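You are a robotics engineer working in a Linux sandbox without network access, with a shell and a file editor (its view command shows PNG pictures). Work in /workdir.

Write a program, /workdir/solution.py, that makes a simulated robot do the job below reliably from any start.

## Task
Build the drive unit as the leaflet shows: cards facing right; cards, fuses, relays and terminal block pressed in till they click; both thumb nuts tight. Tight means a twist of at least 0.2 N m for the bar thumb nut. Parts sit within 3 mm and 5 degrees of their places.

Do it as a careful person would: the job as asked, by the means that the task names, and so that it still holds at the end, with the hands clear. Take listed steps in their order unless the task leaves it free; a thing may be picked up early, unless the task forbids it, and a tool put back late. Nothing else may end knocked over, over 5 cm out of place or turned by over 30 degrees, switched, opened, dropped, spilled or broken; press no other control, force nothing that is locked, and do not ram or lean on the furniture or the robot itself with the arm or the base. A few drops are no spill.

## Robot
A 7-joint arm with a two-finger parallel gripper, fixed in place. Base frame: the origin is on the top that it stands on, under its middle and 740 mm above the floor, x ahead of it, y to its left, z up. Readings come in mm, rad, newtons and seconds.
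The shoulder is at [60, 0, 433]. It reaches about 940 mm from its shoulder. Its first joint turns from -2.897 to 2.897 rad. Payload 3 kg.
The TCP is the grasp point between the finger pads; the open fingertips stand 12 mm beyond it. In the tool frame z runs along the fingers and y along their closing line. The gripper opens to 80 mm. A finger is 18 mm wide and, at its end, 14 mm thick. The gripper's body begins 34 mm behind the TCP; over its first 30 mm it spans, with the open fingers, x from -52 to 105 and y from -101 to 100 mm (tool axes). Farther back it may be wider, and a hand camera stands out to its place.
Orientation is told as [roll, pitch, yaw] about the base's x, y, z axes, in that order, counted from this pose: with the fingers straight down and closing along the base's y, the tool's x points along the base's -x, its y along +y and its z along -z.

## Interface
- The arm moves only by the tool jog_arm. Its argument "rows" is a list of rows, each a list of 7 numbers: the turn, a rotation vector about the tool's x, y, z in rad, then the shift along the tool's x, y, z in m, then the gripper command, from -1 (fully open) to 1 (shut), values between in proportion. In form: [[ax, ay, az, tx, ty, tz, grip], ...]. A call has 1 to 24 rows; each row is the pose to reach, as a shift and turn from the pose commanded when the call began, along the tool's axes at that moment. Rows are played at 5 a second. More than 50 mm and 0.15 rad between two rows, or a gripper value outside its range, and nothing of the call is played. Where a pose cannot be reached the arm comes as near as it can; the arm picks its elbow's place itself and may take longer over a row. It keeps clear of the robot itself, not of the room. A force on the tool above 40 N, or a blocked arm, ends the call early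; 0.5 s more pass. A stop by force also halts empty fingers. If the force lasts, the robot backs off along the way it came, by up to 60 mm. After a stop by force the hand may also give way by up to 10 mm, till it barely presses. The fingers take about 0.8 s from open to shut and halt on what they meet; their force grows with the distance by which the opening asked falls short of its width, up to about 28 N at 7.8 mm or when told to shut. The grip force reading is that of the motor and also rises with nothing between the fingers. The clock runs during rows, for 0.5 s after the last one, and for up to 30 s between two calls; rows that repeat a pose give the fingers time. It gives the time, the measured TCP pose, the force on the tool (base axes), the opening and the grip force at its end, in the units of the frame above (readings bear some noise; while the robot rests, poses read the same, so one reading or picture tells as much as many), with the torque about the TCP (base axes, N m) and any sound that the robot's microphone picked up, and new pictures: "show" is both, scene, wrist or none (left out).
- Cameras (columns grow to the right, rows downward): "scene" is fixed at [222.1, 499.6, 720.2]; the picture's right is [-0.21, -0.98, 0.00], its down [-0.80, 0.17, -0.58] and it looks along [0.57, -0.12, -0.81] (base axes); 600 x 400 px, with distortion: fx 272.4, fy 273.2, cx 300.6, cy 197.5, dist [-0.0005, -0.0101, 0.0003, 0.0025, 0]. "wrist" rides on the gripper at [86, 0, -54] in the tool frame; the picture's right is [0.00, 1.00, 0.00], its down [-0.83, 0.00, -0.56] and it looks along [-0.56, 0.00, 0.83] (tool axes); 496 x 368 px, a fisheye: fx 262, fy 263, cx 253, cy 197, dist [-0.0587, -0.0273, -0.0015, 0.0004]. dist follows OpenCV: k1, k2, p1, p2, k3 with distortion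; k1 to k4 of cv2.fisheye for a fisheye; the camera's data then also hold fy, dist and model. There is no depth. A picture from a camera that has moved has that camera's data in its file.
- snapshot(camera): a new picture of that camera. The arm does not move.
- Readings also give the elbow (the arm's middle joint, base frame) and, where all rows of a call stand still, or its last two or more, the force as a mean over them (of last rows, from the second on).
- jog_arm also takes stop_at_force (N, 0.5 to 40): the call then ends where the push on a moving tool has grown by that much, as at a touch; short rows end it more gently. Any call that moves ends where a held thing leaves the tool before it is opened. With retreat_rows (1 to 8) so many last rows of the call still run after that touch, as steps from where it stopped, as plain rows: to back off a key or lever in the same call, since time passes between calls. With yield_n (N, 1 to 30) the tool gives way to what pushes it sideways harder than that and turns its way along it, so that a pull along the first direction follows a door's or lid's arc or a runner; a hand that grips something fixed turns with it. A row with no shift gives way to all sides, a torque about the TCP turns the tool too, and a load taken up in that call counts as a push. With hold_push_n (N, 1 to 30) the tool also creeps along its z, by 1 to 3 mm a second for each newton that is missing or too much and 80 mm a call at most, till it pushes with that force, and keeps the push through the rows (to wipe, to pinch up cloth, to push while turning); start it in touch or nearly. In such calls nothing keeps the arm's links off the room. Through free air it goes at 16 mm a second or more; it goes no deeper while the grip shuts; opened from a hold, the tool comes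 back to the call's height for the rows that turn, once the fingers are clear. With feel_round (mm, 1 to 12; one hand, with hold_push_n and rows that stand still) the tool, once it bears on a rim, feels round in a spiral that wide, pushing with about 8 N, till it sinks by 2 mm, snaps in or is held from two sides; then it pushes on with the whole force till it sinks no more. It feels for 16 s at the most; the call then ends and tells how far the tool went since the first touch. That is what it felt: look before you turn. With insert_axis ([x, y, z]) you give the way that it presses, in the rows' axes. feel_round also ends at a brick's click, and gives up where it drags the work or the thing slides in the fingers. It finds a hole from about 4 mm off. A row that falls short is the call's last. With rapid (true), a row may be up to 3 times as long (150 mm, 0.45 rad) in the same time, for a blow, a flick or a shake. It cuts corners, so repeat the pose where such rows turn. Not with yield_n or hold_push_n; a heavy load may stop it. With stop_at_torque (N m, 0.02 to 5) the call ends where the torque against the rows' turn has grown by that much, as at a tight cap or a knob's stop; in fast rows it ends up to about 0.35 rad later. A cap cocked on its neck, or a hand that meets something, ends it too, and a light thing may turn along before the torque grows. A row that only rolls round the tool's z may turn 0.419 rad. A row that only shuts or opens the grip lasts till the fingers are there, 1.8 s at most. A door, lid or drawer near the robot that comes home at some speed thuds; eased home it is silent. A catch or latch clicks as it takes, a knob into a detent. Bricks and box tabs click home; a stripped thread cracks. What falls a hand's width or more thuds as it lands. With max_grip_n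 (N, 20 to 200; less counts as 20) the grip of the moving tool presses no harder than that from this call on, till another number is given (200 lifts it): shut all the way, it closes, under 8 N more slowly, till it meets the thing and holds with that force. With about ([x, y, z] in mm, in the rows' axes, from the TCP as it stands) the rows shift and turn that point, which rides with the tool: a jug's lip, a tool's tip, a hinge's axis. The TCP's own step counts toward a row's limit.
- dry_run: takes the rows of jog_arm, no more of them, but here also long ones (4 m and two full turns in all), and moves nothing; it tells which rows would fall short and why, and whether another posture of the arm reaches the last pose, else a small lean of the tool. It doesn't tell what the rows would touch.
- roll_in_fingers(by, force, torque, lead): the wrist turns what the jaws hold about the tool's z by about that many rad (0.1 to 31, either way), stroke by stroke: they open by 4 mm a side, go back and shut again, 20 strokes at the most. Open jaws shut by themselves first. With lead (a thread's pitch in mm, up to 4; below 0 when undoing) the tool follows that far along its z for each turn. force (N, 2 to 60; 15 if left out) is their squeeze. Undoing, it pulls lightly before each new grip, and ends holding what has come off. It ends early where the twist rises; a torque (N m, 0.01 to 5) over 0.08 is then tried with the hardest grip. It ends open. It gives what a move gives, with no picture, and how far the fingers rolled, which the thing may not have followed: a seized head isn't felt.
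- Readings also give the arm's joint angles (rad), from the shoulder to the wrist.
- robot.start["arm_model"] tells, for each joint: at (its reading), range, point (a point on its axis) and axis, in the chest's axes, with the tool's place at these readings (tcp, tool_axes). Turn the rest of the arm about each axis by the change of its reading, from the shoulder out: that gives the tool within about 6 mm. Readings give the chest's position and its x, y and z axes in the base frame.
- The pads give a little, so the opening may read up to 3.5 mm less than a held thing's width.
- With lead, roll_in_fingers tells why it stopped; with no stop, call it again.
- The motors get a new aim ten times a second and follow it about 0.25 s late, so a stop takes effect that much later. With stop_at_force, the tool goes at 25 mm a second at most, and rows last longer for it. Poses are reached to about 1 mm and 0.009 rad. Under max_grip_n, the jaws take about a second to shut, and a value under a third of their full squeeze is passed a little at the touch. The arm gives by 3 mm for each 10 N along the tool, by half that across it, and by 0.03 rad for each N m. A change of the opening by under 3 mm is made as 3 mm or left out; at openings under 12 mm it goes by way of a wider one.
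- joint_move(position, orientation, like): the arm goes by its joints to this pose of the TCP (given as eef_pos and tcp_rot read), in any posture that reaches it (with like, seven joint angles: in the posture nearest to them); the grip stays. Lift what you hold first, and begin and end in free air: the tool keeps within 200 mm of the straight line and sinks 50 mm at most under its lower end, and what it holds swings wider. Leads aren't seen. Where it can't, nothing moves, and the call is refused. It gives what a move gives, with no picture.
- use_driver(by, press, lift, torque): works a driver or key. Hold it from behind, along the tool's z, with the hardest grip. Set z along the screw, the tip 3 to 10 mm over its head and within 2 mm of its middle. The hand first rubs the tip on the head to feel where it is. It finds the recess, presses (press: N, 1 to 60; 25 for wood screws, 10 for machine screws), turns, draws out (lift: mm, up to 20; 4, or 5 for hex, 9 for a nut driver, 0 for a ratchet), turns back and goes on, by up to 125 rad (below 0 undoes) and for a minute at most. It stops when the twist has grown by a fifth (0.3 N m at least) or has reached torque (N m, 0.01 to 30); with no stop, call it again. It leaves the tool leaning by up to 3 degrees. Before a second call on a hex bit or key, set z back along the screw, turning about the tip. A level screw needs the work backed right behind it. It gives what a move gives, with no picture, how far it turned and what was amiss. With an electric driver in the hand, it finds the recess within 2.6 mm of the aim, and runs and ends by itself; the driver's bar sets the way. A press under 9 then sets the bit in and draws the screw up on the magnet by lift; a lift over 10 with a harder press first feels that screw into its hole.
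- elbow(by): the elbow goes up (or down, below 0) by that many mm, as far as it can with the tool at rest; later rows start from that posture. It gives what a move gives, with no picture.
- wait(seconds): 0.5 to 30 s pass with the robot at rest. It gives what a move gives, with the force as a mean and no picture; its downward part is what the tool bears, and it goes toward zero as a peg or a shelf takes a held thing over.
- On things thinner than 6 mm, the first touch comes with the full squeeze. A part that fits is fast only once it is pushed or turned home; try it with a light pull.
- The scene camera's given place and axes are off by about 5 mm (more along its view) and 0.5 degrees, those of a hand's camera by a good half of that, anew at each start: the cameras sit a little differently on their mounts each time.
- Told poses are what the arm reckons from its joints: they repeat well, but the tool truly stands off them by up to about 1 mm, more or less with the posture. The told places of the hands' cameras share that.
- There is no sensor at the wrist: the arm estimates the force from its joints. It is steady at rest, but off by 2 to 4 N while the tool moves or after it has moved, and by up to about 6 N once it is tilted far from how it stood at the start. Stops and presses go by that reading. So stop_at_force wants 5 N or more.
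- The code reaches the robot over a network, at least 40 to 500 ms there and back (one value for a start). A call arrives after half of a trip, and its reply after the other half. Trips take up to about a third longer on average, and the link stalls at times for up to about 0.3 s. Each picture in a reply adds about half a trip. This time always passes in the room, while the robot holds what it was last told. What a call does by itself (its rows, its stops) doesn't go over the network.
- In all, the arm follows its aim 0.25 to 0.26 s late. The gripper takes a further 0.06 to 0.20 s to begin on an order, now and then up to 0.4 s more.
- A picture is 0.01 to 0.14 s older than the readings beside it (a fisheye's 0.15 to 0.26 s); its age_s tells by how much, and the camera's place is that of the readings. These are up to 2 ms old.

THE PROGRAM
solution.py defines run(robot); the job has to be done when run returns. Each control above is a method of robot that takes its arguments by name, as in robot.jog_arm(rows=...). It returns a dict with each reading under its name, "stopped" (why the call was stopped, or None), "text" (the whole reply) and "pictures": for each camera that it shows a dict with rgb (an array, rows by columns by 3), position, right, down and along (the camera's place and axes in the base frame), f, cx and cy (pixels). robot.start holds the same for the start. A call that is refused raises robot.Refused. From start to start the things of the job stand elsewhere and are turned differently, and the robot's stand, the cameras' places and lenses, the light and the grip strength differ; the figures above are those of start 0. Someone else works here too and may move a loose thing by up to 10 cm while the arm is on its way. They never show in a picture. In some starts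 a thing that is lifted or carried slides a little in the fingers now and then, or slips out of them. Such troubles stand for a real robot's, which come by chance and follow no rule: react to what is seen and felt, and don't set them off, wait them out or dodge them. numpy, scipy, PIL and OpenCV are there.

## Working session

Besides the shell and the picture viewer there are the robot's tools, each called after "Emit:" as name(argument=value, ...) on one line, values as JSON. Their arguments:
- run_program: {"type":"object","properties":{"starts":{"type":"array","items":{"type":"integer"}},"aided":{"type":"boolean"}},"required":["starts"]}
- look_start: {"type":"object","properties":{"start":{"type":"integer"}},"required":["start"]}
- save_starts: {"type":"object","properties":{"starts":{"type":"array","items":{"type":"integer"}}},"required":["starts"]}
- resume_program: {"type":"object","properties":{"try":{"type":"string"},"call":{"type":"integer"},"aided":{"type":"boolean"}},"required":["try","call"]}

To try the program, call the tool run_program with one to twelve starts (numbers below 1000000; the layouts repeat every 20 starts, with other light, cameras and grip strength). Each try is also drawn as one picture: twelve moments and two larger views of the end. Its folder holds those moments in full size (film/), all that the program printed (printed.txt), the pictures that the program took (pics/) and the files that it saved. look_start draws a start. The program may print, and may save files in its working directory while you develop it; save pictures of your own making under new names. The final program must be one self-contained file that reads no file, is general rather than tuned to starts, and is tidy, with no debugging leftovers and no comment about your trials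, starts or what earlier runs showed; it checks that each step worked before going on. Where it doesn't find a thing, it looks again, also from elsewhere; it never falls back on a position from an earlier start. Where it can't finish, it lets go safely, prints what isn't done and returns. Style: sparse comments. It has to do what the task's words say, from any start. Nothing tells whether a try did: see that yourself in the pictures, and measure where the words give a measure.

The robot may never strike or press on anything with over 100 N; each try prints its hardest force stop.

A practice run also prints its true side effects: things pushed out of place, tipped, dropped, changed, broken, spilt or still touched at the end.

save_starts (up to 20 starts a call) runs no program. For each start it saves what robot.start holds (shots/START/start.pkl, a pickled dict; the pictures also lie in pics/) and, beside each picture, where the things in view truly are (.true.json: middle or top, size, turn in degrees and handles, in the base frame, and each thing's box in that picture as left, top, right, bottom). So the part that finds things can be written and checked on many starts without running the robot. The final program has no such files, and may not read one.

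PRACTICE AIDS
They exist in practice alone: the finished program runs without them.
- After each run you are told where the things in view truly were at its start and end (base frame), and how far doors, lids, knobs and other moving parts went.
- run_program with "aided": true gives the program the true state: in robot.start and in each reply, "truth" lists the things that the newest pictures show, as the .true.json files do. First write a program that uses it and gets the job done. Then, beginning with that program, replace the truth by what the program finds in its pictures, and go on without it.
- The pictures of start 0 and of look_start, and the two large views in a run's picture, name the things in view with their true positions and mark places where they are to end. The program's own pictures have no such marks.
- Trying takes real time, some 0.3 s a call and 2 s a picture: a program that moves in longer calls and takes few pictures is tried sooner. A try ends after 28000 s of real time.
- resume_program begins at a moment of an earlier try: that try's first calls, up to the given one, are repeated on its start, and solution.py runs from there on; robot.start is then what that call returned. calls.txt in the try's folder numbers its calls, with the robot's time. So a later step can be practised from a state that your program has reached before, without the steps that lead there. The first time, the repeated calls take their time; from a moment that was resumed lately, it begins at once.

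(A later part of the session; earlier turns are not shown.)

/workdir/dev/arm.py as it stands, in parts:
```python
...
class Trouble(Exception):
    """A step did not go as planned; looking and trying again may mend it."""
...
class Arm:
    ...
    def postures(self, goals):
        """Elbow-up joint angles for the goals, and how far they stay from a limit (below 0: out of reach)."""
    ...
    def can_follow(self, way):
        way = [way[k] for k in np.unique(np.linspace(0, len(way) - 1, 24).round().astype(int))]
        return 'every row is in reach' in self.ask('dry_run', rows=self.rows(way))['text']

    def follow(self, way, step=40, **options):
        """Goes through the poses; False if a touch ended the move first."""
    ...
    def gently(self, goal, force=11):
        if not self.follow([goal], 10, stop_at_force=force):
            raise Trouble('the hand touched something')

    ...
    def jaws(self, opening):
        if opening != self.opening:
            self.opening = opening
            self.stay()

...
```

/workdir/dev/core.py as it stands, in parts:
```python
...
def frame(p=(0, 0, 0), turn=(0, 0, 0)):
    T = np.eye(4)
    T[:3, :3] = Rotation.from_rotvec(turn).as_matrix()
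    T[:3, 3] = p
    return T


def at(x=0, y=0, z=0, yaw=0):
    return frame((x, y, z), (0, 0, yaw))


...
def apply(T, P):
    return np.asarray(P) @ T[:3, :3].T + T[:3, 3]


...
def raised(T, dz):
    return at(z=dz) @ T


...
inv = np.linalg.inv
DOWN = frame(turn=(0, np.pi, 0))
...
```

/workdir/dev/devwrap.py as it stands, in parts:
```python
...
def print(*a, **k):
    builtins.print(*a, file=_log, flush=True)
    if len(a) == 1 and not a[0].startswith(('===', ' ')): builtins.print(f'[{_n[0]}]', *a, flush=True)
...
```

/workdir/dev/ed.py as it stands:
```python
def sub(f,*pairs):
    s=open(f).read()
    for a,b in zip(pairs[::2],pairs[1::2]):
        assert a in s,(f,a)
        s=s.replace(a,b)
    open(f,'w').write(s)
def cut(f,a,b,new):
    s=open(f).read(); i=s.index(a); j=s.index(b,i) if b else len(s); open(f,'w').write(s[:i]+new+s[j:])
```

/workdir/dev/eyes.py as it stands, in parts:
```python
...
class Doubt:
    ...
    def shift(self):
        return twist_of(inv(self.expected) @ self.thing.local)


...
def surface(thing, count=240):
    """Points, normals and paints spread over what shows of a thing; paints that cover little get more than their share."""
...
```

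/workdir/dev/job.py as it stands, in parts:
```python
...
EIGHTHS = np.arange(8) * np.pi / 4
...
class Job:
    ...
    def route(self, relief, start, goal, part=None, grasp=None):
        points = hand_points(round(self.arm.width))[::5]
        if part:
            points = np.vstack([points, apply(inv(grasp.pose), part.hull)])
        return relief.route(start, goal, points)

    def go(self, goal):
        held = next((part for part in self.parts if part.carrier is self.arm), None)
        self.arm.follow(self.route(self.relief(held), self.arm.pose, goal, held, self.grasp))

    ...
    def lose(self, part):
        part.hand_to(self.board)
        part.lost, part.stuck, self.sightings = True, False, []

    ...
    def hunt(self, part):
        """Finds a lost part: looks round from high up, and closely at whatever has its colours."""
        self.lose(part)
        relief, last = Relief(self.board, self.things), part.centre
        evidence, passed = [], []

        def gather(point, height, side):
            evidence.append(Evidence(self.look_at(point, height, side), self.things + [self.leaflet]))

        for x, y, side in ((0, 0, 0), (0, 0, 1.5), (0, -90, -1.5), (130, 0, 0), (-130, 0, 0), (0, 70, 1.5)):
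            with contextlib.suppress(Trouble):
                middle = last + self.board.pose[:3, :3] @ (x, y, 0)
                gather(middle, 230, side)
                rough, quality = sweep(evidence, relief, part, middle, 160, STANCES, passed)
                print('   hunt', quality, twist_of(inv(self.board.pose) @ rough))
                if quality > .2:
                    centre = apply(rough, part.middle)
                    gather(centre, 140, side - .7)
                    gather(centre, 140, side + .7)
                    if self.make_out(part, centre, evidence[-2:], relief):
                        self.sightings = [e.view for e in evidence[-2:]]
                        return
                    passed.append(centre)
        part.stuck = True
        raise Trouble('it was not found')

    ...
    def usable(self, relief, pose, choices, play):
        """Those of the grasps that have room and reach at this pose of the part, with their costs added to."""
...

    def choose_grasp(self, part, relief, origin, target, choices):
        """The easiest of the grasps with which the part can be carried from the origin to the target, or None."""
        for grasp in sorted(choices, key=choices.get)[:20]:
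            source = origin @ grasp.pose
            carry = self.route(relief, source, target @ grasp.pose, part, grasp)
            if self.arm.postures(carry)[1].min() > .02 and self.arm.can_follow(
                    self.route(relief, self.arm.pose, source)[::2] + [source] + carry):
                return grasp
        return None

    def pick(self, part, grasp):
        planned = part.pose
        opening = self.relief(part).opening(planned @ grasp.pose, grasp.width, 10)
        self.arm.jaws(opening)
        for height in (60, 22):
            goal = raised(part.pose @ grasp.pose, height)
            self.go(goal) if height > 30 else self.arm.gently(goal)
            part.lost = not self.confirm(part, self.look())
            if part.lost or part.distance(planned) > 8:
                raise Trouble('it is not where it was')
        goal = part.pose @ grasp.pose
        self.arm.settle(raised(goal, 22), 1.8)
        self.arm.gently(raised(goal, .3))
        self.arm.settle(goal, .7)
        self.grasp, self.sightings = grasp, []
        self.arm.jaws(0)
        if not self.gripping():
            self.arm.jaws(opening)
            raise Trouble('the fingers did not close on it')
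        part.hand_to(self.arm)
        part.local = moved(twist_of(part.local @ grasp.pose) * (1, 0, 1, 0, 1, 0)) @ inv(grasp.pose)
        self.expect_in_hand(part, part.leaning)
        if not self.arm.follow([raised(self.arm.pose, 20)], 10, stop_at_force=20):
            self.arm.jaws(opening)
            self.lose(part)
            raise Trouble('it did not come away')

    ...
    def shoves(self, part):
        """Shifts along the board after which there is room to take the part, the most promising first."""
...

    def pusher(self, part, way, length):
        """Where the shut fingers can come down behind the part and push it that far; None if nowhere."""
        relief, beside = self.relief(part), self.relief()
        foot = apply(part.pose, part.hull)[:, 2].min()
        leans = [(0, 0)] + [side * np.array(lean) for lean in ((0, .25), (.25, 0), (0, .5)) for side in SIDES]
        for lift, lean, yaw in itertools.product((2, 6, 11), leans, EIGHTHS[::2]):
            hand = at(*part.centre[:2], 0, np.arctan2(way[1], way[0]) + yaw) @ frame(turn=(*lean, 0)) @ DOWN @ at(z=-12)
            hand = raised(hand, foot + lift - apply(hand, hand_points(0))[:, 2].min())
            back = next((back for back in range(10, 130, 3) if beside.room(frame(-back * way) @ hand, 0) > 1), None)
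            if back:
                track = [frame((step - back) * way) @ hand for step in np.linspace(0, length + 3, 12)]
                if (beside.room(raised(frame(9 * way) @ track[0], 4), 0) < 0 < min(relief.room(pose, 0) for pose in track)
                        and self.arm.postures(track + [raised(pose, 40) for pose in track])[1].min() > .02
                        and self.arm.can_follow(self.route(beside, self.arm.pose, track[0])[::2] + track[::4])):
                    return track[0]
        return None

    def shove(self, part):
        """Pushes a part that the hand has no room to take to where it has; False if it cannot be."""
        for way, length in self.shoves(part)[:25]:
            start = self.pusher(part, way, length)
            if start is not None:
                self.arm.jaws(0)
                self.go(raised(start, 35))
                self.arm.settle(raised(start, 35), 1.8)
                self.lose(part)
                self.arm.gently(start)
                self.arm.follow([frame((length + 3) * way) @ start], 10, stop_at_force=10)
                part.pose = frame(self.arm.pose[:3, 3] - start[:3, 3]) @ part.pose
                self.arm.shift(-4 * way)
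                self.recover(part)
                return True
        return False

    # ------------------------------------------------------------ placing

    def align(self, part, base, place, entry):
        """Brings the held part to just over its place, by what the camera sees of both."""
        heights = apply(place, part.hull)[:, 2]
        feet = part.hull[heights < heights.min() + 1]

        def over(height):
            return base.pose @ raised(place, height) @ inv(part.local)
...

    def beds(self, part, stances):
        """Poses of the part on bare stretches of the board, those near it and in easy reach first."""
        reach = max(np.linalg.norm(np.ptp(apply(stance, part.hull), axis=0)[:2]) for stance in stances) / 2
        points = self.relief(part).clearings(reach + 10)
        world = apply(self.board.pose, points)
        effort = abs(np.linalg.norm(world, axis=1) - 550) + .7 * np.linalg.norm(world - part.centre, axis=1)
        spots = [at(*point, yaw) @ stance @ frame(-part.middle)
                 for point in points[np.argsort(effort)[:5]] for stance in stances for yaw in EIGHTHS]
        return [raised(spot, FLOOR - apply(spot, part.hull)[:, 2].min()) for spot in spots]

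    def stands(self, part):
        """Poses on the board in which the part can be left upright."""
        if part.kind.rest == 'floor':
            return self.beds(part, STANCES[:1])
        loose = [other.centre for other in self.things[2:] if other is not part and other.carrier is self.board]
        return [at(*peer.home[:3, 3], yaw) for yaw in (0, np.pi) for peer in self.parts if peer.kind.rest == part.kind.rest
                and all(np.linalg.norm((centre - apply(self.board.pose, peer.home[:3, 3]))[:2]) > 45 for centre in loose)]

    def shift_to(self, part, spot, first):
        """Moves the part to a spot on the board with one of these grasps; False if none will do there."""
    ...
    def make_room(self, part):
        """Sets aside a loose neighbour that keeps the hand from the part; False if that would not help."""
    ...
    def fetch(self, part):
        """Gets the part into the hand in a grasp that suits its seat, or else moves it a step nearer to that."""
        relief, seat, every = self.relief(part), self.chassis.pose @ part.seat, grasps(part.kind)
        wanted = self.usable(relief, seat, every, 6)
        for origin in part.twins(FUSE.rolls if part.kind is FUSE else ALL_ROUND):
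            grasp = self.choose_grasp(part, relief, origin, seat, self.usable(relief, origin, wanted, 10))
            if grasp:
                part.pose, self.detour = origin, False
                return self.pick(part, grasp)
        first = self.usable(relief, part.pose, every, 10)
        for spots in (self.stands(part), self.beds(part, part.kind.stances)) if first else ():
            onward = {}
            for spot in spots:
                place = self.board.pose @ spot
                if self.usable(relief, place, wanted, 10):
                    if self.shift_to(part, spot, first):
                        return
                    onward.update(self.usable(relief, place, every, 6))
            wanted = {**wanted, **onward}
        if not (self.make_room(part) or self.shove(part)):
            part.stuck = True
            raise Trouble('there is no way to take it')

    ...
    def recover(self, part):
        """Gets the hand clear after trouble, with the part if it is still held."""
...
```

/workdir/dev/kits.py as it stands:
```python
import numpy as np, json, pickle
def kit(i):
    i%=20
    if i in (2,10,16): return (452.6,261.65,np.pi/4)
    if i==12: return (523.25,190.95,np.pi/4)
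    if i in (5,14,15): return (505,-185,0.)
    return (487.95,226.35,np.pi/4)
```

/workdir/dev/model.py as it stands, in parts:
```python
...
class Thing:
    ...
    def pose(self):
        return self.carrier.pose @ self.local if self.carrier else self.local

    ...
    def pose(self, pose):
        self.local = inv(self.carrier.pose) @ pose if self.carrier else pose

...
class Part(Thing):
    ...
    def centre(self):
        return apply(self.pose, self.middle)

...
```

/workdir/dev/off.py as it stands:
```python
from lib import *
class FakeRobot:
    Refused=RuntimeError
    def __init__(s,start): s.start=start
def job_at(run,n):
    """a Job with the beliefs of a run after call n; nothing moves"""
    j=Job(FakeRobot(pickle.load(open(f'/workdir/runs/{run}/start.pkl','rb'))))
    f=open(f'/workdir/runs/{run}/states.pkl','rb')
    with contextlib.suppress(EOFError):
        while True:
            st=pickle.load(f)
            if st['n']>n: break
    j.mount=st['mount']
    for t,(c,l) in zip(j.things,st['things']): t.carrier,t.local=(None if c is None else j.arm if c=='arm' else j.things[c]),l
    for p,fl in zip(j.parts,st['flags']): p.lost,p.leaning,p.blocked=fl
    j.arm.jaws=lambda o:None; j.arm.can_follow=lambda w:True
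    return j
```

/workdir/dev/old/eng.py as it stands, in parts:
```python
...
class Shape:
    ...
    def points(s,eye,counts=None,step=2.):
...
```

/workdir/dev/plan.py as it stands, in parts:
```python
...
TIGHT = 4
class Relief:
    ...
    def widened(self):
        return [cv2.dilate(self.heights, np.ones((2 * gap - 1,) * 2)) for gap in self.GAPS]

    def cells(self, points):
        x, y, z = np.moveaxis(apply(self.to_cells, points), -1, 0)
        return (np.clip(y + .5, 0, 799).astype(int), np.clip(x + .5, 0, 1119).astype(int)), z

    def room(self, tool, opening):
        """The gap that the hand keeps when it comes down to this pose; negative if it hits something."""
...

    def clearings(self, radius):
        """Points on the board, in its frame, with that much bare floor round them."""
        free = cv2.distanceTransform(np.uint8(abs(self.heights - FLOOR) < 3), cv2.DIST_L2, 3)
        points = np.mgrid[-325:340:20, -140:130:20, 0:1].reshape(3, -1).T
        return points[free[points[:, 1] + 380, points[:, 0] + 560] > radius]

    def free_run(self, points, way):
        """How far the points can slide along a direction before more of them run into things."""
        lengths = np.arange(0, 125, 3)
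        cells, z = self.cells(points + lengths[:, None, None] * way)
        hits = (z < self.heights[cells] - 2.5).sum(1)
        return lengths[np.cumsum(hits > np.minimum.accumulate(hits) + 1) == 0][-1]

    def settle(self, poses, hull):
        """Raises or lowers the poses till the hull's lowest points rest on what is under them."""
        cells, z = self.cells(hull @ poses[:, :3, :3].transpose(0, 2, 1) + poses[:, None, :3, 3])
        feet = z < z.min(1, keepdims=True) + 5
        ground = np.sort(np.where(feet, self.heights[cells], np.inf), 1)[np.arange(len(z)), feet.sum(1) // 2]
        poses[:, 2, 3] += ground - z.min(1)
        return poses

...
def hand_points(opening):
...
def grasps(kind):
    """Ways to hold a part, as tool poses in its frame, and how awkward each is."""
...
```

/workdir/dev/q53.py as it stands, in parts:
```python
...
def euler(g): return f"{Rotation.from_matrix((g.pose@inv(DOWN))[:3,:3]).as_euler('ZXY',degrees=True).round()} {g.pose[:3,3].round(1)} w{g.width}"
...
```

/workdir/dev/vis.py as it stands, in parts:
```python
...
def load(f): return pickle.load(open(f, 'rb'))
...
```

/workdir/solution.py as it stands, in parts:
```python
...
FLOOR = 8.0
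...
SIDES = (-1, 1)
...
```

```bash
cd /workdir/dev; cat > e64.py <<'E'
from ed import *
cut('job.py','    def pusher(self','    # ------------------------------------------------------------ placing','''    def pusher(self, part, way, length):
        """A pose and an opening with which a finger can come down behind the part and push it that far, or None."""
        relief, beside = self.relief(part), self.relief()
        foot = apply(part.pose, part.hull)[:, 2].min()
        leans = [(0, 0)] + [side * np.array(lean) for lean in ((0, .2), (.2, 0), (0, .45)) for side in SIDES]
        for lean, lift, opening, skew, yaw in itertools.product(leans, (3, 8), (80, 0), (0, .2, -.2), EIGHTHS[::2]):
            hand = at(*part.centre[:2], 0, np.arctan2(way[1], way[0]) + yaw + skew) @ frame(turn=(*lean, 0)) @ DOWN @ at(z=-12)
            hand = raised(hand, foot + lift - apply(hand, hand_points(opening))[:, 2].min())
            for start in (frame(-back * way) @ hand for back in range(0, 120, 3)):
                if beside.room(start, opening) > 0 and beside.room(frame(2 * way) @ start, opening) > 0:
                    track = [frame(step * way) @ start for step in np.linspace(-2, length + 4, 12)]
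                    if (beside.room(raised(frame(9 * way) @ start, 4), opening) < 0
                            and all(relief.room(pose, opening) > 0 for pose in track)
                            and self.arm.postures(track + [raised(pose, 40) for pose in track])[1].min() > .02
                            and self.arm.can_follow(self.route(beside, self.arm.pose, start)[::2] + track[::4])):
                        return start, opening
                    if back_is_open(opening):
                        break
        return None

    def shove(self, part):
        """Pushes a part that the hand has no room to take to where it has; False if it cannot be."""
        for way, length in self.shoves(part)[:12]:
            pusher = self.pusher(part, way, length)
            if pusher:
                start, opening = pusher
                self.arm.jaws(opening)
                self.go(raised(start, 35))
                self.arm.settle(raised(start, 35), 1.8)
                self.lose(part)
                self.arm.gently(start)
                self.arm.follow([frame((length + 4) * way) @ start], 10, stop_at_force=10)
                part.pose = frame(self.arm.pose[:3, 3] - start[:3, 3]) @ part.pose
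                self.arm.shift(-3 * way)
                self.recover(part)
                return True
        return False

'''.replace('''                    if back_is_open(opening):
                        break
''','''                    break
'''))
E
python3 e64.py;  export OMP_NUM_THREADS=1 OPENBLAS_NUM_THREADS=1; (python3 q53.py 5 7 8 11 18 6 > /tmp/a.txt 2>&1 &  python3 q53.py 14 15 16 3 10 > /tmp/b.txt 2>&1; wait); cat /tmp/a.txt /tmp/b.txt | grep -v Gimbal | tr -s ' '
```

```text
5 | start44 | axis | [-162. 59. 19.] | STUCK | 24s
6 | start46 | fuse | [ 267. -121. 14.] | STUCK | 33s
7 | start46 | axis | [-164. 53. 18.] | STUCK | 17s
8 | start46 | axis | [-166. -34. 22.] | STUCK | 1s
11 | start47 | axis | [-184. -4. 22.] | STUCK | 1s
18 | start55 | axis | [-165. 52. 17.] | STUCK | 12s
3 | start43 | axis | [-366. -54. 10.] | STUCK | 6s
10 | start47 | proce | [-307. 52. 24.] | STUCK | 35s
14 | start50 | axis | [-166. -19. 22.] | pick axis [-0. 0. 41.] [ 4.6 0. 74.8] w40 | down [-312. 58. 44.] up [0. 0. 1.] x [1. 0. 0.] | shove [ 8. -18. -0.] | shove [-7. 17. 0.] | shove [ 7. -17. -0.] | shove [-7. 17. 0.] | shove [ 7. -17. -0.] | LOOP | 83s
 self.pick(part, grasp)
15 | start50 | axis | [-138. -87. 23.] | pick axis [ 90. -90. 0.] [-13.7 6. 64.8] w14 | down [215. 40. 17.] up [0. 1. 0.] x [ 0. 0. -1.] | pick axis [ -0. 0. -55.] [-7. 0. 74.4] w40 | down [-266. 58. 44.] up [0. 0. 1.] x [-1. 0. 0.] | pick axis [180. 0. 36.] [-3.2 0. 73.9] w40 | down [-266. 58. 44.] up [0. 0. 1.] x [-1. 0. 0.] | pick axis [180. 0. 36.] [-3.2 0. 73.9] w40 | down [-266. 58. 44.] up [0. 0. 1.] x [-1. 0. 0.] | pick axis [180. 0. 36.] [-3.2 0. 73.9] w40 | down [-266. 58. 44.] up [0. 0. 1.] x [-1. 0. 0.] | pick axis [180. 0. 36.] [-3.2 0. 73.9] w40 | down [-266. 58. 44.] up [0. 0. 1.] x [-1.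 0. 0.] | LOOP | 41s
16 | start52 | axis | [-165. -39. 18.] | pick axis [-80. 90. 0.] [-15.1 6.8 64.8] w14 | down [215. 40. 17.] up [-0. -1. 0.] x [-0. -0. -1.] | pick axis [ -0. 0. -55.] [-7. 0. 74.4] w40 | down [215. 40. 17.] up [-0. -1. 0.] x [-0. -0. -1.] | pick axis [ -0. 0. -55.] [-7. 0. 74.4] w40 | down [215. 40. 17.] up [-0. -1. 0.] x [-0. -0. -1.] | pick axis [ -0. 0. -55.] [-7. 0. 74.4] w40 | down [215. 40. 17.] up [-0. -1. 0.] x [-0. -0. -1.] | pick axis [ -0. 0. -55.] [-7. 0. 74.4] w40 | down [215. 40. 17.] up [-0. -1. 0.] x [-0. -0. -1.] | pick axis [ -0. 0. -55.] [-7. 0. 74.4] w40 | down [215. 40. 17.] up [-0. -1. 0.] x [-0. -0. -1.] | LOOP | 61s
```

```bash
cd /workdir/dev; cat > q56.py <<'E'
from off import *
import sys
cases=pickle.load(open('stuck.pkl','rb'))
for i in map(int,sys.argv[1:]):
    run,k,n=cases[i]; j=job_at(run,n+1); p=j.parts[k]; p.lost=False; relief=j.relief(p); beside=j.relief(); B=inv(j.board.pose)
    S=j.shoves(p); print(i,[(B[:3,:3]@w*l).round()[:2] for w,l in S])
    way,length=S[0]; foot=apply(p.pose,p.hull)[:,2].min(); print('foot',foot)
    for yaw in EIGHTHS[::4]:
      for lift in (3,8):
        hand=at(*p.centre[:2],0,np.arctan2(way[1],way[0])+yaw)@DOWN@at(z=-12); P=hand_points(80)
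        hand=at(*p.centre[:2],0,np.arctan2(way[1],way[0])+yaw+np.pi/2)@DOWN@at(z=-12)
        hand=raised(hand,foot+lift-apply(hand,P)[:,2].min())
        for R,s in ((beside,0),(relief,0),(relief,length+4)):
            T=frame(s*way)@hand; cells,z=R.cells(apply(T,P)); d=R.heights[cells]+1-z
            print('  ',round(yaw,1),lift,s,(d>0).sum(),d.max().round(1),P[np.argmax(d)].round(),apply(B@T,P[np.argmax(d)]).round(),j.arm.postures([T,raised(T,40)])[1])
E
export OMP_NUM_THREADS=1 OPENBLAS_NUM_THREADS=1; python3 q56.py 7 5
```

```text
7 [array([ 0., 35.]), array([ 0., 20.]), array([ 0., 55.]), array([-5., 11.])]
foot 3.657526786064359
   0.0 3 0 152 25.1 [ 83.  17. -47.] [-81.  36.  67.] [0.21 0.2 ]
   0.0 3 0 152 25.1 [ 83.  17. -47.] [-81.  36.  67.] [0.21 0.2 ]
   0.0 3 39 306 22.2 [ -19. -101.  -39.] [-183.  193.   59.] [0.22 0.18]
   0.0 8 0 30 20.1 [ 83.  17. -47.] [-81.  36.  72.] [0.21 0.19]
   0.0 8 0 30 20.1 [ 83.  17. -47.] [-81.  36.  72.] [0.21 0.19]
   0.0 8 39 145 17.2 [ -19. -101.  -39.] [-183.  193.   64.] [0.23 0.17]
   3.1 3 0 125 11.2 [-28. -34. -81.] [-136.   19.  101.] [0.24 0.2 ]
   3.1 3 0 125 11.2 [-28. -34. -81.] [-136.   19.  101.] [0.24 0.2 ]
   3.1 3 39 306 22.2 [ 19. 101. -39.] [-183.  193.   59.] [0.22 0.18]
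   3.1 8 0 2 6.2 [-28. -34. -81.] [-136.   19.  106.] [0.25 0.19]
   3.1 8 0 2 6.2 [-28. -34. -81.] [-136.   19.  106.] [0.25 0.19]
   3.1 8 39 145 17.2 [ 19. 101. -39.] [-183.  193.   64.] [0.23 0.17]
5 [array([ 0., 63.]), array([ 0., 35.]), array([ 0., 55.]), array([ 0., 20.]), array([-6., 14.])]
foot 4.714567282208883
   0.0 3 0 52 24.4 [ 90.  24. -47.] [-72.  35.  70.] [0.23 0.2 ]
   0.0 3 0 52 24.4 [ 90.  24. -47.] [-72.  35.  70.] [0.23 0.2 ]
   0.0 3 67 1535 89.2 [  19. -101.  -39.] [-143.  227.   62.] [0.22 0.18]
   0.0 8 0 44 19.4 [ 90.  24. -47.] [-72.  35.  75.] [0.23 0.19]
   0.0 8 0 44 19.4 [ 90.  24. -47.] [-72.  35.  75.] [0.23 0.19]
   0.0 8 67 1473 84.2 [  19. -101.  -39.] [-143.  227.   67.] [0.23 0.17]
   3.1 3 0 23 18.1 [-26. -42. -73.] [-135.   17.   96.] [0.25 0.2 ]
   3.1 3 0 23 18.1 [-26. -42. -73.] [-135.   17.   96.] [0.25 0.2 ]
   3.1 3 67 1535 89.2 [-19. 101. -39.] [-143.  227.   62.] [0.22 0.18]
   3.1 8 0 16 13.1 [-26. -42. -73.] [-135.   17.  101.] [0.26 0.19]
   3.1 8 0 16 13.1 [-26. -42. -73.] [-135.   17.  101.] [0.26 0.19]
   3.1 8 67 1473 84.2 [-19. 101. -39.] [-143.  227.   67.] [0.23 0.17]
```

```bash
cd /workdir/dev; export OMP_NUM_THREADS=1 OPENBLAS_NUM_THREADS=1; python3 - <<'E'
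from lib import *
import json,glob
for s in range(200,220):
    f=glob.glob(f'/workdir/shots/{s}/pics/*scene*.true.json')[0]; T=json.load(open(f)); T=T if isinstance(T,list) else T.get('things',T)
    x,y,a=kit(s); B=inv(at(x,y,0,a))
    o=[t for t in T if not any(w in t['name'] for w in ('card','fuse','relay','nut','terminal','capac','fan','bar','chassis'))]
    print(s,[(t['name'],apply(B,t.get('centre',t.get('top'))).round(),t.get('size'),round(t.get('yaw',0)-np.degrees(a))) for t in o])
E
```

```text
200 []
201 []
202 []
203 []
204 []
205 []
206 []
207 []
208 []
209 []
210 []
211 []
212 []
213 []
214 []
215 []
216 []
217 []
218 []
219 []
```

View /workdir/start0/pics/000_scene.png

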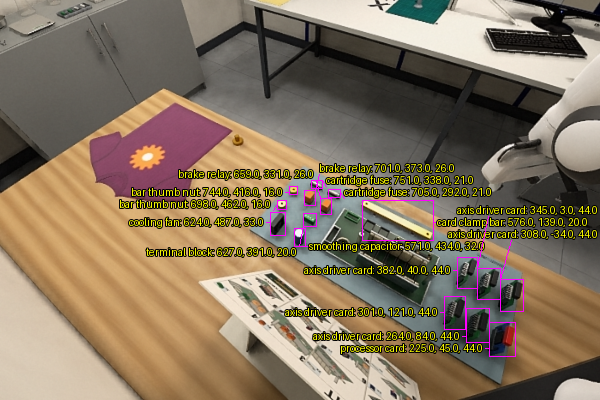

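```bash
cd /workdir/dev; cat > e65.py <<'E'
from ed import *
cut('job.py','    def choose_grasp(self','    def pick(self','''    def carries(self, part, relief, origin, target, choices):
        """The easiest of the grasps with which the arm can carry the part from the origin to the target, and the ways."""
        for grasp in sorted(choices, key=choices.get)[:20]:
            way = self.route(relief, origin @ grasp.pose, target @ grasp.pose, part, grasp)
            if self.arm.postures(way)[1].min() > .02:
                yield grasp, way

    def choose_grasp(self, part, relief, origin, target, choices):
        for grasp, way in self.carries(part, relief, origin, target, choices):
            source = origin @ grasp.pose
            if self.arm.can_follow(self.route(relief, self.arm.pose, source)[::2] + [source] + way):
                return grasp
        return None

''')
cut('job.py','        first = self.usable(relief, part.pose, every, 10)\n        for spots','            part.stuck = True\n            raise Trouble(\'there is no way','''        first, goals = self.usable(relief, part.pose, every, 10), [(seat, wanted)]
        for spots in (self.stands(part), self.beds(part, part.kind.stances)) if first else ():
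            onward = []
            for spot in spots:
                place = self.board.pose @ spot
                if any(any(self.carries(part, relief, place, goal, self.usable(relief, place, choices, 10))) for goal, choices in goals):
                    if self.shift_to(part, spot, first):
                        return
                    onward.append((place, self.usable(relief, place, every, 6)))
            goals += onward[:6]
        if first or not (self.make_room(part) or self.shove(part)):
''')
sub('job.py','''        for lean, lift, opening, skew, yaw in itertools.product(leans, (3, 8), (80, 0), (0, .2, -.2), EIGHTHS[::2]):
            hand = at(*part.centre[:2], 0, np.arctan2(way[1], way[0]) + yaw + skew) @ frame(turn=(*lean, 0)) @ DOWN @ at(z=-12)
''','''        behind = at(*part.centre[:2], 0, np.arctan2(way[1], way[0]))
        for lean, aside, lift, opening, skew, yaw in itertools.product(
                leans, (0, 9, -9), (3, 8), (80, 0), (0, .2, -.2), EIGHTHS[::2]):
            hand = behind @ at(y=aside, yaw=yaw + skew) @ frame(turn=(*lean, 0)) @ DOWN @ at(z=-12)
''')
E
python3 e65.py;  export OMP_NUM_THREADS=1 OPENBLAS_NUM_THREADS=1; (python3 q53.py 5 7 18 6 > /tmp/a.txt 2>&1 &  python3 q53.py 14 15 16 17 > /tmp/b.txt 2>&1; wait); cat /tmp/a.txt /tmp/b.txt | grep -v Gimbal | tr -s ' '
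```

```text
 self.pick(part, grasp)
5 | start44 | axis | [-162. 59. 19.] | shove [ 0. 35. -0.] | pick axis [-90. 90. 0.] [-13.7 -6. 64.8] w14 | down [215. 40. 17.] up [-0. -1. 0.] x [-0. -0. -1.] | pick axis [ -0. 0. -46.] [-6.1 0. 75.4] w40 | down [-266. 58. 44.] up [0. 0. 1.] x [-1. 0. 0.] | pick axis [180. 0. 22.] [-2.1 0. 74.6] w40 | OK | 36s
6 | start46 | fuse | [ 267. -121. 14.] | STUCK | 70s
7 | start46 | axis | [-164. 53. 18.] | shove [ 0. 20. 0.] | pick axis [-90. 90. 0.] [-13.7 6. 64.8] w14 | down [215. 40. 17.] up [-0. -1. 0.] x [-0. -0. -1.] | pick axis [ -0. 0. -46.] [-6.1 0. 75.4] w40 | down [-266. 58. 44.] up [0. 0. 1.] x [-1. 0. 0.] | pick axis [180. 0. 22.] [-2.1 0. 74.6] w40 | OK | 25s
18 | start55 | axis | [-165. 52. 17.] | shove [ 0. 20. -0.] | STUCK | 31s
14 | start50 | axis | [-166. -19. 22.] | STUCK | 12s
15 | start50 | axis | [-138. -87. 23.] | STUCK | 12s
16 | start52 | axis | [-165. -39. 18.] | STUCK | 13s
17 | start55 | proce | [199. 59. 13.] | STUCK | 4s
```

```bash
cd /workdir/dev; cat > q57.py <<'E'
from off import *
import sys,warnings; warnings.simplefilter('ignore')
from q53 import euler
cases=pickle.load(open('stuck.pkl','rb'))
for i in map(int,sys.argv[1:]):
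    run,k,n=cases[i]; j=job_at(run,n+1); p=j.parts[k]; p.lost=False; relief=j.relief(p); every=grasps(p.kind); seat=j.chassis.pose@p.seat
    wanted=j.usable(relief,seat,every,6); first=j.usable(relief,p.pose,every,10); goals=[(seat,wanted)]
    print('case',i,'first',len(first))
    for spot in j.stands(p):
        place=j.board.pose@spot; u=j.usable(relief,place,wanted,10); c=[euler(g) for g,_ in itertools.islice(j.carries(p,relief,place,seat,u),1)]
        e=j.usable(relief,place,every,6)
        print(' stand',spot[:2,3],spot[0,0],len(u),c,sorted({round(np.degrees(np.arctan2(g.pose[0,2],-g.pose[2,2]))) for g in e}))
        if c: goals.append((place,e))
    for spot in j.beds(p,p.kind.stances)[:16]:
        place=j.board.pose@spot; us=[j.usable(relief,place,ch,10) for g,ch in goals]
        f=j.usable(relief,place,first,6)
        print(' bed',apply(spot,p.middle).round(),spot[:2,2].round(1),spot[2,0].round(),[len(u) for u in us],[int(any(j.carries(p,relief,place,g,u))) for (g,_),u in zip(goals,us)],'first',len(f),any(j.carries(p,relief,p.pose,place,f)))
E
export OMP_NUM_THREADS=1 OPENBLAS_NUM_THREADS=1; python3 q57.py 16 | tr -s ' '
```

```text
case 16 first 6
 stand [-315. 58.] 1.0 39 ['[-0. 0. 41.] [ 4.6 0. 74.8] w40'] [-55, -49, -46, -44, -41, -36, -30, -22]
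 stand [-263. 58.] 1.0 74 ['[-0. 0. 22.] [ 2.1 0. 74.6] w40'] [-55, -46, -41, -36, -30, -22, -15, -12, -10]
 stand [-315. -57.] 1.0 89 ['[-0. 0. 10.] [ 1. 0. 74.9] w40'] [-55, -54, -49, -46, -44, -41, -36, -30, -22, -15, -12, -10, -5, 0, 5]
 stand [-211. 58.] 1.0 108 ['[-0. 0. 22.] [ 2.1 0. 74.6] w40'] [-46, -41, -36, -30, -22, -15, -12, -10, -5, 0]
 stand [-263. -57.] 1.0 100 ['[-0. 0. 10.] [ 1. 0. 74.9] w40'] [-55, -54, -49, -46, -44, -41, -36, -30, -22, -15, -12, -10, -5, 0, 5, 10, 15]
 stand [-211. -57.] 1.0 111 ['[-0. 0. 10.] [ 1. 0. 74.9] w40'] [-46, -41, -36, -30, -22, -15, -12, -10, -5, 0, 5, 10, 15, 22, 30]
 stand [-315. 58.] -1.0 11 ['[180. 0. 30.] [-2.7 0. 74.3] w40'] [22, 30, 36, 41, 46, 55]
 stand [-263. 58.] -1.0 36 ['[180. 0. 22.] [-2.1 0. 74.6] w40'] [10, 15, 22, 30, 36, 41, 46, 55]
 stand [-315. -57.] -1.0 61 ['[180. 0. 22.] [-2.1 0. 74.6] w40'] [-12, -5, 0, 5, 10, 15, 22, 30, 36, 41, 46, 55]
 stand [-211. 58.] -1.0 86 ['[ -0. 0. -10.] [-1. 0. 74.9] w40'] [0, 5, 10, 15, 22, 30, 36, 41, 46]
 stand [-263. -57.] -1.0 72 ['[180. 0. 22.] [-2.1 0. 74.6] w40'] [-15, -12, -10, -5, 0, 5, 10, 15, 22, 30, 36, 41, 46, 55]
 stand [-211. -57.] -1.0 96 ['[180. 0. 0.] [ 0. -0. 75.] w40'] [-30, -22, -15, -12, -10, -5, 0, 5, 10, 15, 22, 30, 36, 41, 46]
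 bed [215. 60. 17.] [1. 0.] -1.0 [0, 0, 0, 0, 0, 0, 0, 0, 0, 0, 0, 0, 0] [0, 0, 0, 0, 0, 0, 0, 0, 0, 0, 0, 0, 0] first 6 True
 bed [215. 60. 17.] [0.7 0.7] -1.0 [0, 0, 0, 0, 0, 0, 0, 0, 0, 0, 0, 0, 0] [0, 0, 0, 0, 0, 0, 0, 0, 0, 0, 0, 0, 0] first 3 True
 bed [215. 60. 17.] [0. 1.] -1.0 [0, 0, 0, 0, 0, 0, 0, 0, 0, 0, 0, 0, 0] [0, 0, 0, 0, 0, 0, 0, 0, 0, 0, 0, 0, 0] first 0 False
 bed [215. 60. 17.] [-0.7 0.7] -1.0 [0, 0, 0, 0, 0, 0, 0, 0, 0, 0, 0, 0, 0] [0, 0, 0, 0, 0, 0, 0, 0, 0, 0, 0, 0, 0] first 1 True
 bed [215. 60. 17.] [-1. 0.] -1.0 [0, 0, 0, 0, 0, 0, 0, 0, 0, 0, 0, 0, 0] [0, 0, 0, 0, 0, 0, 0, 0, 0, 0, 0, 0, 0] first 3 True
 bed [215. 60. 17.] [-0.7 -0.7] -1.0 [0, 0, 0, 0, 0, 0, 0, 0, 0, 0, 0, 0, 0] [0, 0, 0, 0, 0, 0, 0, 0, 0, 0, 0, 0, 0] first 0 False
 bed [215. 60. 17.] [-0. -1.] -1.0 [0, 0, 0, 0, 0, 0, 0, 0, 0, 0, 0, 0, 0] [0, 0, 0, 0, 0, 0, 0, 0, 0, 0, 0, 0, 0] first 2 True
 bed [215. 60. 17.] [ 0.7 -0.7] -1.0 [0, 0, 0, 0, 0, 0, 0, 0, 0, 0, 0, 0, 0] [0, 0, 0, 0, 0, 0, 0, 0, 0, 0, 0, 0, 0] first 6 True
 bed [215. 60. 17.] [-1. 0.] 1.0 [0, 0, 0, 0, 0, 0, 0, 0, 0, 0, 0, 0, 0] [0, 0, 0, 0, 0, 0, 0, 0, 0, 0, 0, 0, 0] first 0 False
 bed [215. 60. 17.] [-0.7 -0.7] 1.0 [0, 0, 0, 0, 0, 0, 0, 0, 0, 0, 0, 0, 0] [0, 0, 0, 0, 0, 0, 0, 0, 0, 0, 0, 0, 0] first 0 False
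 bed [215. 60. 17.] [-0. -1.] 1.0 [0, 0, 0, 0, 0, 0, 0, 0, 0, 0, 0, 0, 0] [0, 0, 0, 0, 0, 0, 0, 0, 0, 0, 0, 0, 0] first 0 False
 bed [215. 60. 17.] [ 0.7 -0.7] 1.0 [0, 0, 0, 0, 0, 0, 0, 0, 0, 0, 0, 0, 0] [0, 0, 0, 0, 0, 0, 0, 0, 0, 0, 0, 0, 0] first 0 False
 bed [215. 60. 17.] [ 1. -0.] 1.0 [0, 0, 0, 0, 0, 0, 0, 0, 0, 0, 0, 0, 0] [0, 0, 0, 0, 0, 0, 0, 0, 0, 0, 0, 0, 0] first 0 False
 bed [215. 60. 17.] [0.7 0.7] 1.0 [0, 0, 0, 0, 0, 0, 0, 0, 0, 0, 0, 0, 0] [0, 0, 0, 0, 0, 0, 0, 0, 0, 0, 0, 0, 0] first 0 False
 bed [215. 60. 17.] [0. 1.] 1.0 [0, 0, 0, 0, 0, 0, 0, 0, 0, 0, 0, 0, 0] [0, 0, 0, 0, 0, 0, 0, 0, 0, 0, 0, 0, 0] first 0 False
 bed [215. 60. 17.] [-0.7 0.7] 1.0 [0, 0, 0, 0, 0, 0, 0, 0, 0, 0, 0, 0, 0] [0, 0, 0, 0, 0, 0, 0, 0, 0, 0, 0, 0, 0] first 0 False
```

```bash
cd /workdir/dev; cat > e66.py <<'E'
from ed import *
sub('job.py','''        spots = [at(*point, yaw) @ stance @ frame(-part.middle)
                 for point in points[np.argsort(effort)[:5]] for stance in stances for yaw in EIGHTHS]
''','''        chosen = []
        for point in points[np.argsort(effort)]:
            if all(np.linalg.norm(point - other) > 35 for other in chosen):
                chosen.append(point)
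        spots = [at(*point, yaw) @ stance @ frame(-part.middle) for point in chosen[:6] for stance in stances for yaw in EIGHTHS]
''')
E
python3 e66.py;  export OMP_NUM_THREADS=1 OPENBLAS_NUM_THREADS=1; (python3 q53.py 5 7 18 15 > /tmp/a.txt 2>&1 &  python3 q53.py 14 16 17 > /tmp/b.txt 2>&1; wait); cat /tmp/a.txt /tmp/b.txt | grep -v Gimbal | tr -s ' '; sed -i 's/j.beds(p,p.kind.stances)\[:16\]:/j.beds(p,p.kind.stances):/; s/^        print(.\ bed/        if sum(map(len,us)): print('"'"' bed/' q57.py; python3 q57.py 14 | tr -s ' ' | cut -c1-150
```

```text
 self.pick(part, grasp)
5 | start44 | axis | [-162. 59. 19.] | shove [ 0. 35. -0.] | pick axis [ 90. -90. 0.] [-13.7 -6. 64.8] w14 | down [215. -20. 17.] up [-0.7 -0.7 0. ] x [-0. -0. -1.] | pick axis [ -0. 0. -41.] [-9.9 0. 70.2] w40 | down [-266. 58. 44.] up [0. 0. 1.] x [-1. 0. 0.] | pick axis [180. 0. 22.] [-2.1 0. 74.6] w40 | OK | 34s
7 | start46 | axis | [-164. 53. 18.] | shove [ 0. 20. 0.] | pick axis [-90. 90. 0.] [-13.7 6. 64.8] w14 | down [215. -20. 17.] up [-0.7 -0.7 0. ] x [-0. -0. -1.] | pick axis [ -0. 0. -41.] [-10.9 0. 71.3] w40 | down [-266. 58. 44.] up [0. 0. 1.] x [-1. 0. 0.] | pick axis [180. 0. 22.] [-2.1 0. 74.6] w40 | OK | 25s
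15 | start50 | axis | [-138. -87. 23.] | STUCK | 9s
18 | start55 | axis | [-165. 52. 17.] | shove [ 0. 20. -0.] | STUCK | 30s
14 | start50 | axis | [-166. -19. 22.] | STUCK | 10s
16 | start52 | axis | [-165. -39. 18.] | STUCK | 11s
17 | start55 | proce | [199. 59. 13.] | STUCK | 3s
case 14 first 5
 stand [-315. 58.] 1.0 11 ['[180. 0. -41.] [-1.7 0. 78.2] w40'] [-55, -46, -44, -41, -36]
 stand [-263. 58.] 1.0 42 ['[180. 0. -30.] [ 2.8 -0. 74.3] w40'] [-55, -46, -41, -36, -30, -22, -12]
 stand [-315. -57.] 1.0 18 ['[-0. 0. 30.] [ 3.5 0. 75.6] w40'] [-55, -46, -41, -36, -30, -22]
 stand [-211. 58.] 1.0 54 ['[-0. 0. 15.] [ 1.4 0. 74.8] w40'] [-46, -41, -36, -30, -22, -15, -12, -10]
 stand [-263. -57.] 1.0 43 ['[-0. 0. 15.] [ 1.4 0. 74.8] w40'] [-55, -46, -41, -36, -30, -22, -15, -10, -5]
 stand [-315. 58.] -1.0 0 [] [36, 41, 46, 55]
 stand [-263. 58.] -1.0 12 [] [22, 30, 36, 41, 46, 55]
 stand [-315. -57.] -1.0 6 [] [22, 30, 36, 41, 46, 55]
 stand [-211. 58.] -1.0 42 ['[180. 0. 15.] [-1.4 0. 74.8] w40'] [10, 15, 22, 30, 36, 41, 46]
 stand [-263. -57.] -1.0 31 ['[180. 0. 15.] [-1.4 0. 74.8] w40'] [5, 10, 15, 22, 30, 36, 41, 46, 55]
```

```bash
cd /workdir/dev; cat > q58.py <<'E'
from off import *
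import sys,warnings; warnings.simplefilter('ignore')
from q53 import euler
cases=pickle.load(open('stuck.pkl','rb'))
for i in map(int,sys.argv[1:]):
    run,k,n=cases[i]; j=job_at(run,n+1); p=j.parts[k]; p.lost=False; relief=j.relief(p); every=grasps(p.kind); B=inv(j.board.pose)
    mid=[g for g in every if g.width==40 and .5<-g.pose[2,2]<.85]
    print('case',i,len(mid),relief.clearings(60)[:,:2].tolist())
    for spot in j.beds(p,p.kind.stances)[:32]:
        place=j.board.pose@spot; down=[g for g in mid if (place@g.pose)[2,2]<-.5]
        room=[g for g in down if all(relief.room(place@g.pose,g.width+gap)>0 for gap in (TIGHT,-2))]
        mg=j.arm.postures([raised(place@g.pose,z) for g in down for z in (0,55)])[1].reshape(-1,2).min(1)
        rows=[]
        for g in down:
            T=place@g.pose; P=hand_points(g.width+4); cells,z=relief.cells(apply(T,P)); d=relief.heights[cells]+1.5-z
            rows.append((d.max(),euler(g),P[np.argmax(d)].round(),apply(B@T,P[np.argmax(d)]).round()))
        r=min(rows,key=lambda r:r[0])
        print(apply(spot,p.middle)[:2].round(),spot[:2,2].round(1),spot[2,0].round(),'room',len(room),'reach',(mg>0).sum(),'both',sum(g in room for g,m in zip(down,mg) if m>0),'|',round(r[0],1),r[2],r[3])
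E
export OMP_NUM_THREADS=1 OPENBLAS_NUM_THREADS=1; python3 q58.py 16 | tr -s ' ' | cut -c1-330
```

```text
case 16 108 [[215, -20], [215, 0], [215, 20], [215, 40], [215, 60], [235, -40], [235, -20], [235, 0], [235, 20], [235, 40], [235, 60]]
[215. 60.] [1. 0.] -1.0 room 13 reach 0 both 0 | -6.8 [-9. 24. 12.] [247. 84. 16.]
[215. 60.] [0.7 0.7] -1.0 room 0 reach 0 both 0 | 43.5 [-31. 101. -96.] [228. 216. 88.]
[215. 60.] [0. 1.] -1.0 room 0 reach 27 both 0 | 32.7 [ -45. 2. -192.] [213. 246. 159.]
[215. 60.] [-0.7 0.7] -1.0 room 0 reach 54 both 0 | 43.5 [ -31. -101. -96.] [202. 216. 88.]
[215. 60.] [-1. 0.] -1.0 room 0 reach 8 both 0 | 31.3 [-52. 9. -48.] [107. 51. 36.]
[215. 60.] [-0.7 -0.7] -1.0 room 0 reach 36 both 0 | 31.1 [-42. -17. -44.] [134. 3. 39.]
[215. 60.] [-0. -1.] -1.0 room 0 reach 26 both 0 | 0.6 [-52. -13. -44.] [202. -47. 9.]
[215. 60.] [ 0.7 -0.7] -1.0 room 12 reach 0 both 0 | -6.8 [-9. 22. 12.] [253. 53. 16.]
[215. 60.] [-1. 0.] 1.0 room 0 reach 8 both 0 | 37.6 [-52. 9. -48.] [107. 51. 30.]
[215. 60.] [-0.7 -0.7] 1.0 room 0 reach 36 both 0 | 37.4 [-42. -17. -44.] [134. 3. 33.]
[215. 60.] [-0. -1.] 1.0 room 0 reach 26 both 0 | 6.9 [-52. 17. -44.] [232. -47. 3.]
[215. 60.] [ 0.7 -0.7] 1.0 room 2 reach 0 both 0 | -0.5 [-9. 28. 12.] [258. 57. 10.]
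[215. 60.] [ 1. -0.] 1.0 room 2 reach 0 both 0 | -0.5 [-9. 36. 12.] [247. 96. 10.]
[215. 60.] [0.7 0.7] 1.0 room 0 reach 0 both 0 | 49.8 [-31. 101. -96.] [228. 216. 82.]
[215. 60.] [0. 1.] 1.0 room 0 reach 27 both 0 | 39.0 [ -45. -45. -192.] [260. 246. 152.]
[215. 60.] [-0.7 0.7] 1.0 room 0 reach 54 both 0 | 49.8 [ -31. -101. -96.] [202. 216. 82.]
[215. 20.] [1. 0.] -1.0 room 4 reach 0 both 0 | -2.6 [-9. 28. 12.] [254. 48. 12.]
[215. 20.] [0.7 0.7] -1.0 room 7 reach 0 both 0 | -6.8 [ -9. -22. 12.] [253. 27. 16.]
[215. 20.] [0. 1.] -1.0 room 1 reach 27 both 1 | -2.6 [-9. 22. 12.] [193. 59. 12.]
[215. 20.] [-0.7 0.7] -1.0 room 0 reach 54 both 0 | 27.0 [-16. 47. -34.] [133. 35. 43.]
[215. 20.] [-1. 0.] -1.0 room 0 reach 12 both 0 | 28.4 [-52. -17. -51.] [105. 37. 39.]
[215. 20.] [-0.7 -0.7] -1.0 room 0 reach 54 both 0 | 27.0 [-16. -62. -34.] [123. 15. 43.]
[215. 20.] [-0. -1.] -1.0 room 2 reach 8 both 1 | -0.8 [-16. -96. -34.] [119. -51. 46.]
[215. 20.] [ 0.7 -0.7] -1.0 room 3 reach 0 both 0 | -6.5 [-52. 17. -51.] [303. -44. 32.]
[215. 20.] [-1. 0.] 1.0 room 0 reach 12 both 0 | 34.7 [-52. -17. -51.] [105. 37. 33.]
[215. 20.] [-0.7 -0.7] 1.0 room 0 reach 54 both 0 | 33.3 [-16. -55. -34.] [128. 10. 37.]
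[215. 20.] [-0. -1.] 1.0 room 0 reach 8 both 0 | 5.5 [-16. -88. -34.] [127. -51. 39.]
[215. 20.] [ 0.7 -0.7] 1.0 room 1 reach 0 both 0 | -0.2 [-52. 17. -51.] [303. -44. 25.]
[215. 20.] [ 1. -0.] 1.0 room 0 reach 0 both 0 | 3.7 [ 9. 36. 12.] [254. -16. 6.]
[215. 20.] [0.7 0.7] 1.0 room 2 reach 0 both 0 | -0.5 [-9. 28. 12.] [218. 63. 10.]
[215. 20.] [0. 1.] 1.0 room 0 reach 27 both 0 | 3.7 [-9. 34. 12.] [181. 59. 6.]
[215. 20.] [-0.7 0.7] 1.0 room 0 reach 54 both 0 | 33.3 [ 16. -62. -34.] [123. 25. 37.]
```

```bash
cd /workdir/dev; cat > e67.py <<'E'
from ed import *
cut('plan.py','    def clearings(self','    def free_run','''    def bare(self, points):
        """Whether a thing with these points would rest on the board's floor with nothing close round it."""
        cells, z = self.cells(points)
        return self.widened[3][cells].max() < FLOOR + 3 and self.heights[cells][z < z.min() + 1].min() > FLOOR - 3

''')
cut('job.py','    def beds(self','    def stands(self','''    def beds(self, part, stances):
        """Poses of the part on bare stretches of the board, those near it and in easy reach first."""
        relief, outline = self.relief(part), np.vstack([surface(part)[0], part.hull])
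        points = np.mgrid[-330:340:10, -140:130:10, 0:1].reshape(3, -1).T
        world = apply(self.board.pose, points)
        effort = abs(np.linalg.norm(world, axis=1) - 550) + .7 * np.linalg.norm(world - part.centre, axis=1)
        found = []
        for stance, yaw in itertools.product(stances, EIGHTHS):
            lying = at(yaw=yaw) @ stance @ frame(-part.middle)
            lying = raised(lying, FLOOR - apply(lying, part.hull)[:, 2].min())
            shape, chosen = apply(self.board.pose, apply(lying, outline)) - self.board.pose[:3, 3], []
            for k in np.argsort(effort):
                if len(chosen) < 6 and all(abs(points[k] - points[chosen]).max(1) > 25) and relief.bare(shape + world[k]):
                    chosen.append(k)
            found += [(effort[k], frame(points[k]) @ lying) for k in chosen]
        return [spot for _, spot in sorted(found, key=lambda bed: bed[0])]

''')
E
python3 e67.py;  export OMP_NUM_THREADS=1 OPENBLAS_NUM_THREADS=1; (python3 q53.py 5 7 18 15 > /tmp/a.txt 2>&1 &  python3 q53.py 14 16 17 9 > /tmp/b.txt 2>&1; wait); cat /tmp/a.txt /tmp/b.txt | grep -v Gimbal | tr -s ' '
```

```text
 self.pick(part, grasp)
5 | start44 | axis | [-162. 59. 19.] | shove [ 0. 35. -0.] | pick axis [ 90. -90. 0.] [-13.7 -6. 64.8] w14 | down [-150. -130. 17.] up [-0. -1. 0.] x [-0. -0. -1.] | pick axis [ -0. 0. -36.] [-3.2 0. 73.9] w40 | down [-266. 58. 44.] up [0. 0. 1.] x [-1. 0. 0.] | pick axis [180. 0. 22.] [-2.1 0. 74.6] w40 | OK | 33s
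7 | start46 | axis | [-164. 53. 18.] | shove [ 0. 20. 0.] | pick axis [ 90. -90. 0.] [-13.7 0. 64.8] w14 | down [-150. -130. 17.] up [-0. -1. 0.] x [-0. -0. -1.] | pick axis [ -0. 0. -36.] [-3.2 0. 73.9] w40 | down [-266. 58. 44.] up [0. 0. 1.] x [-1. 0. 0.] | pick axis [180. 0. 22.] [-2.1 0. 74.6] w40 | OK | 25s
15 | start50 | axis | [-138. -87. 23.] | STUCK | 16s
18 | start55 | axis | [-165. 52. 17.] | shove [ 0. 20. -0.] | STUCK | 33s
9 | start47 | fuse | [238. -65. 13.] | pick fuse [-180. 0. 5.] [-15. -0. 15.7] w10 | down [ 40. 110. 13.] up [0. 0. 1.] x [-0. -1. 0.] | pick fuse [180. -8. 22.] [ 2. -1.9 18.6] w10 | OK | 31s
 self.pick(part, grasp)
14 | start50 | axis | [-166. -19. 22.] | pick axis [-90. -90. 0.] [13.7 -6. 64.8] w14 | down [-170. -120. 17.] up [-0.7 -0.7 0. ] x [0. 0. 1.] | pick axis [180. 0. -30.] [10.3 -0. 73.4] w40 | OK | 10s
16 | start52 | axis | [-165. -39. 18.] | STUCK | 18s
17 | start55 | proce | [199. 59. 13.] | STUCK | 4s
```

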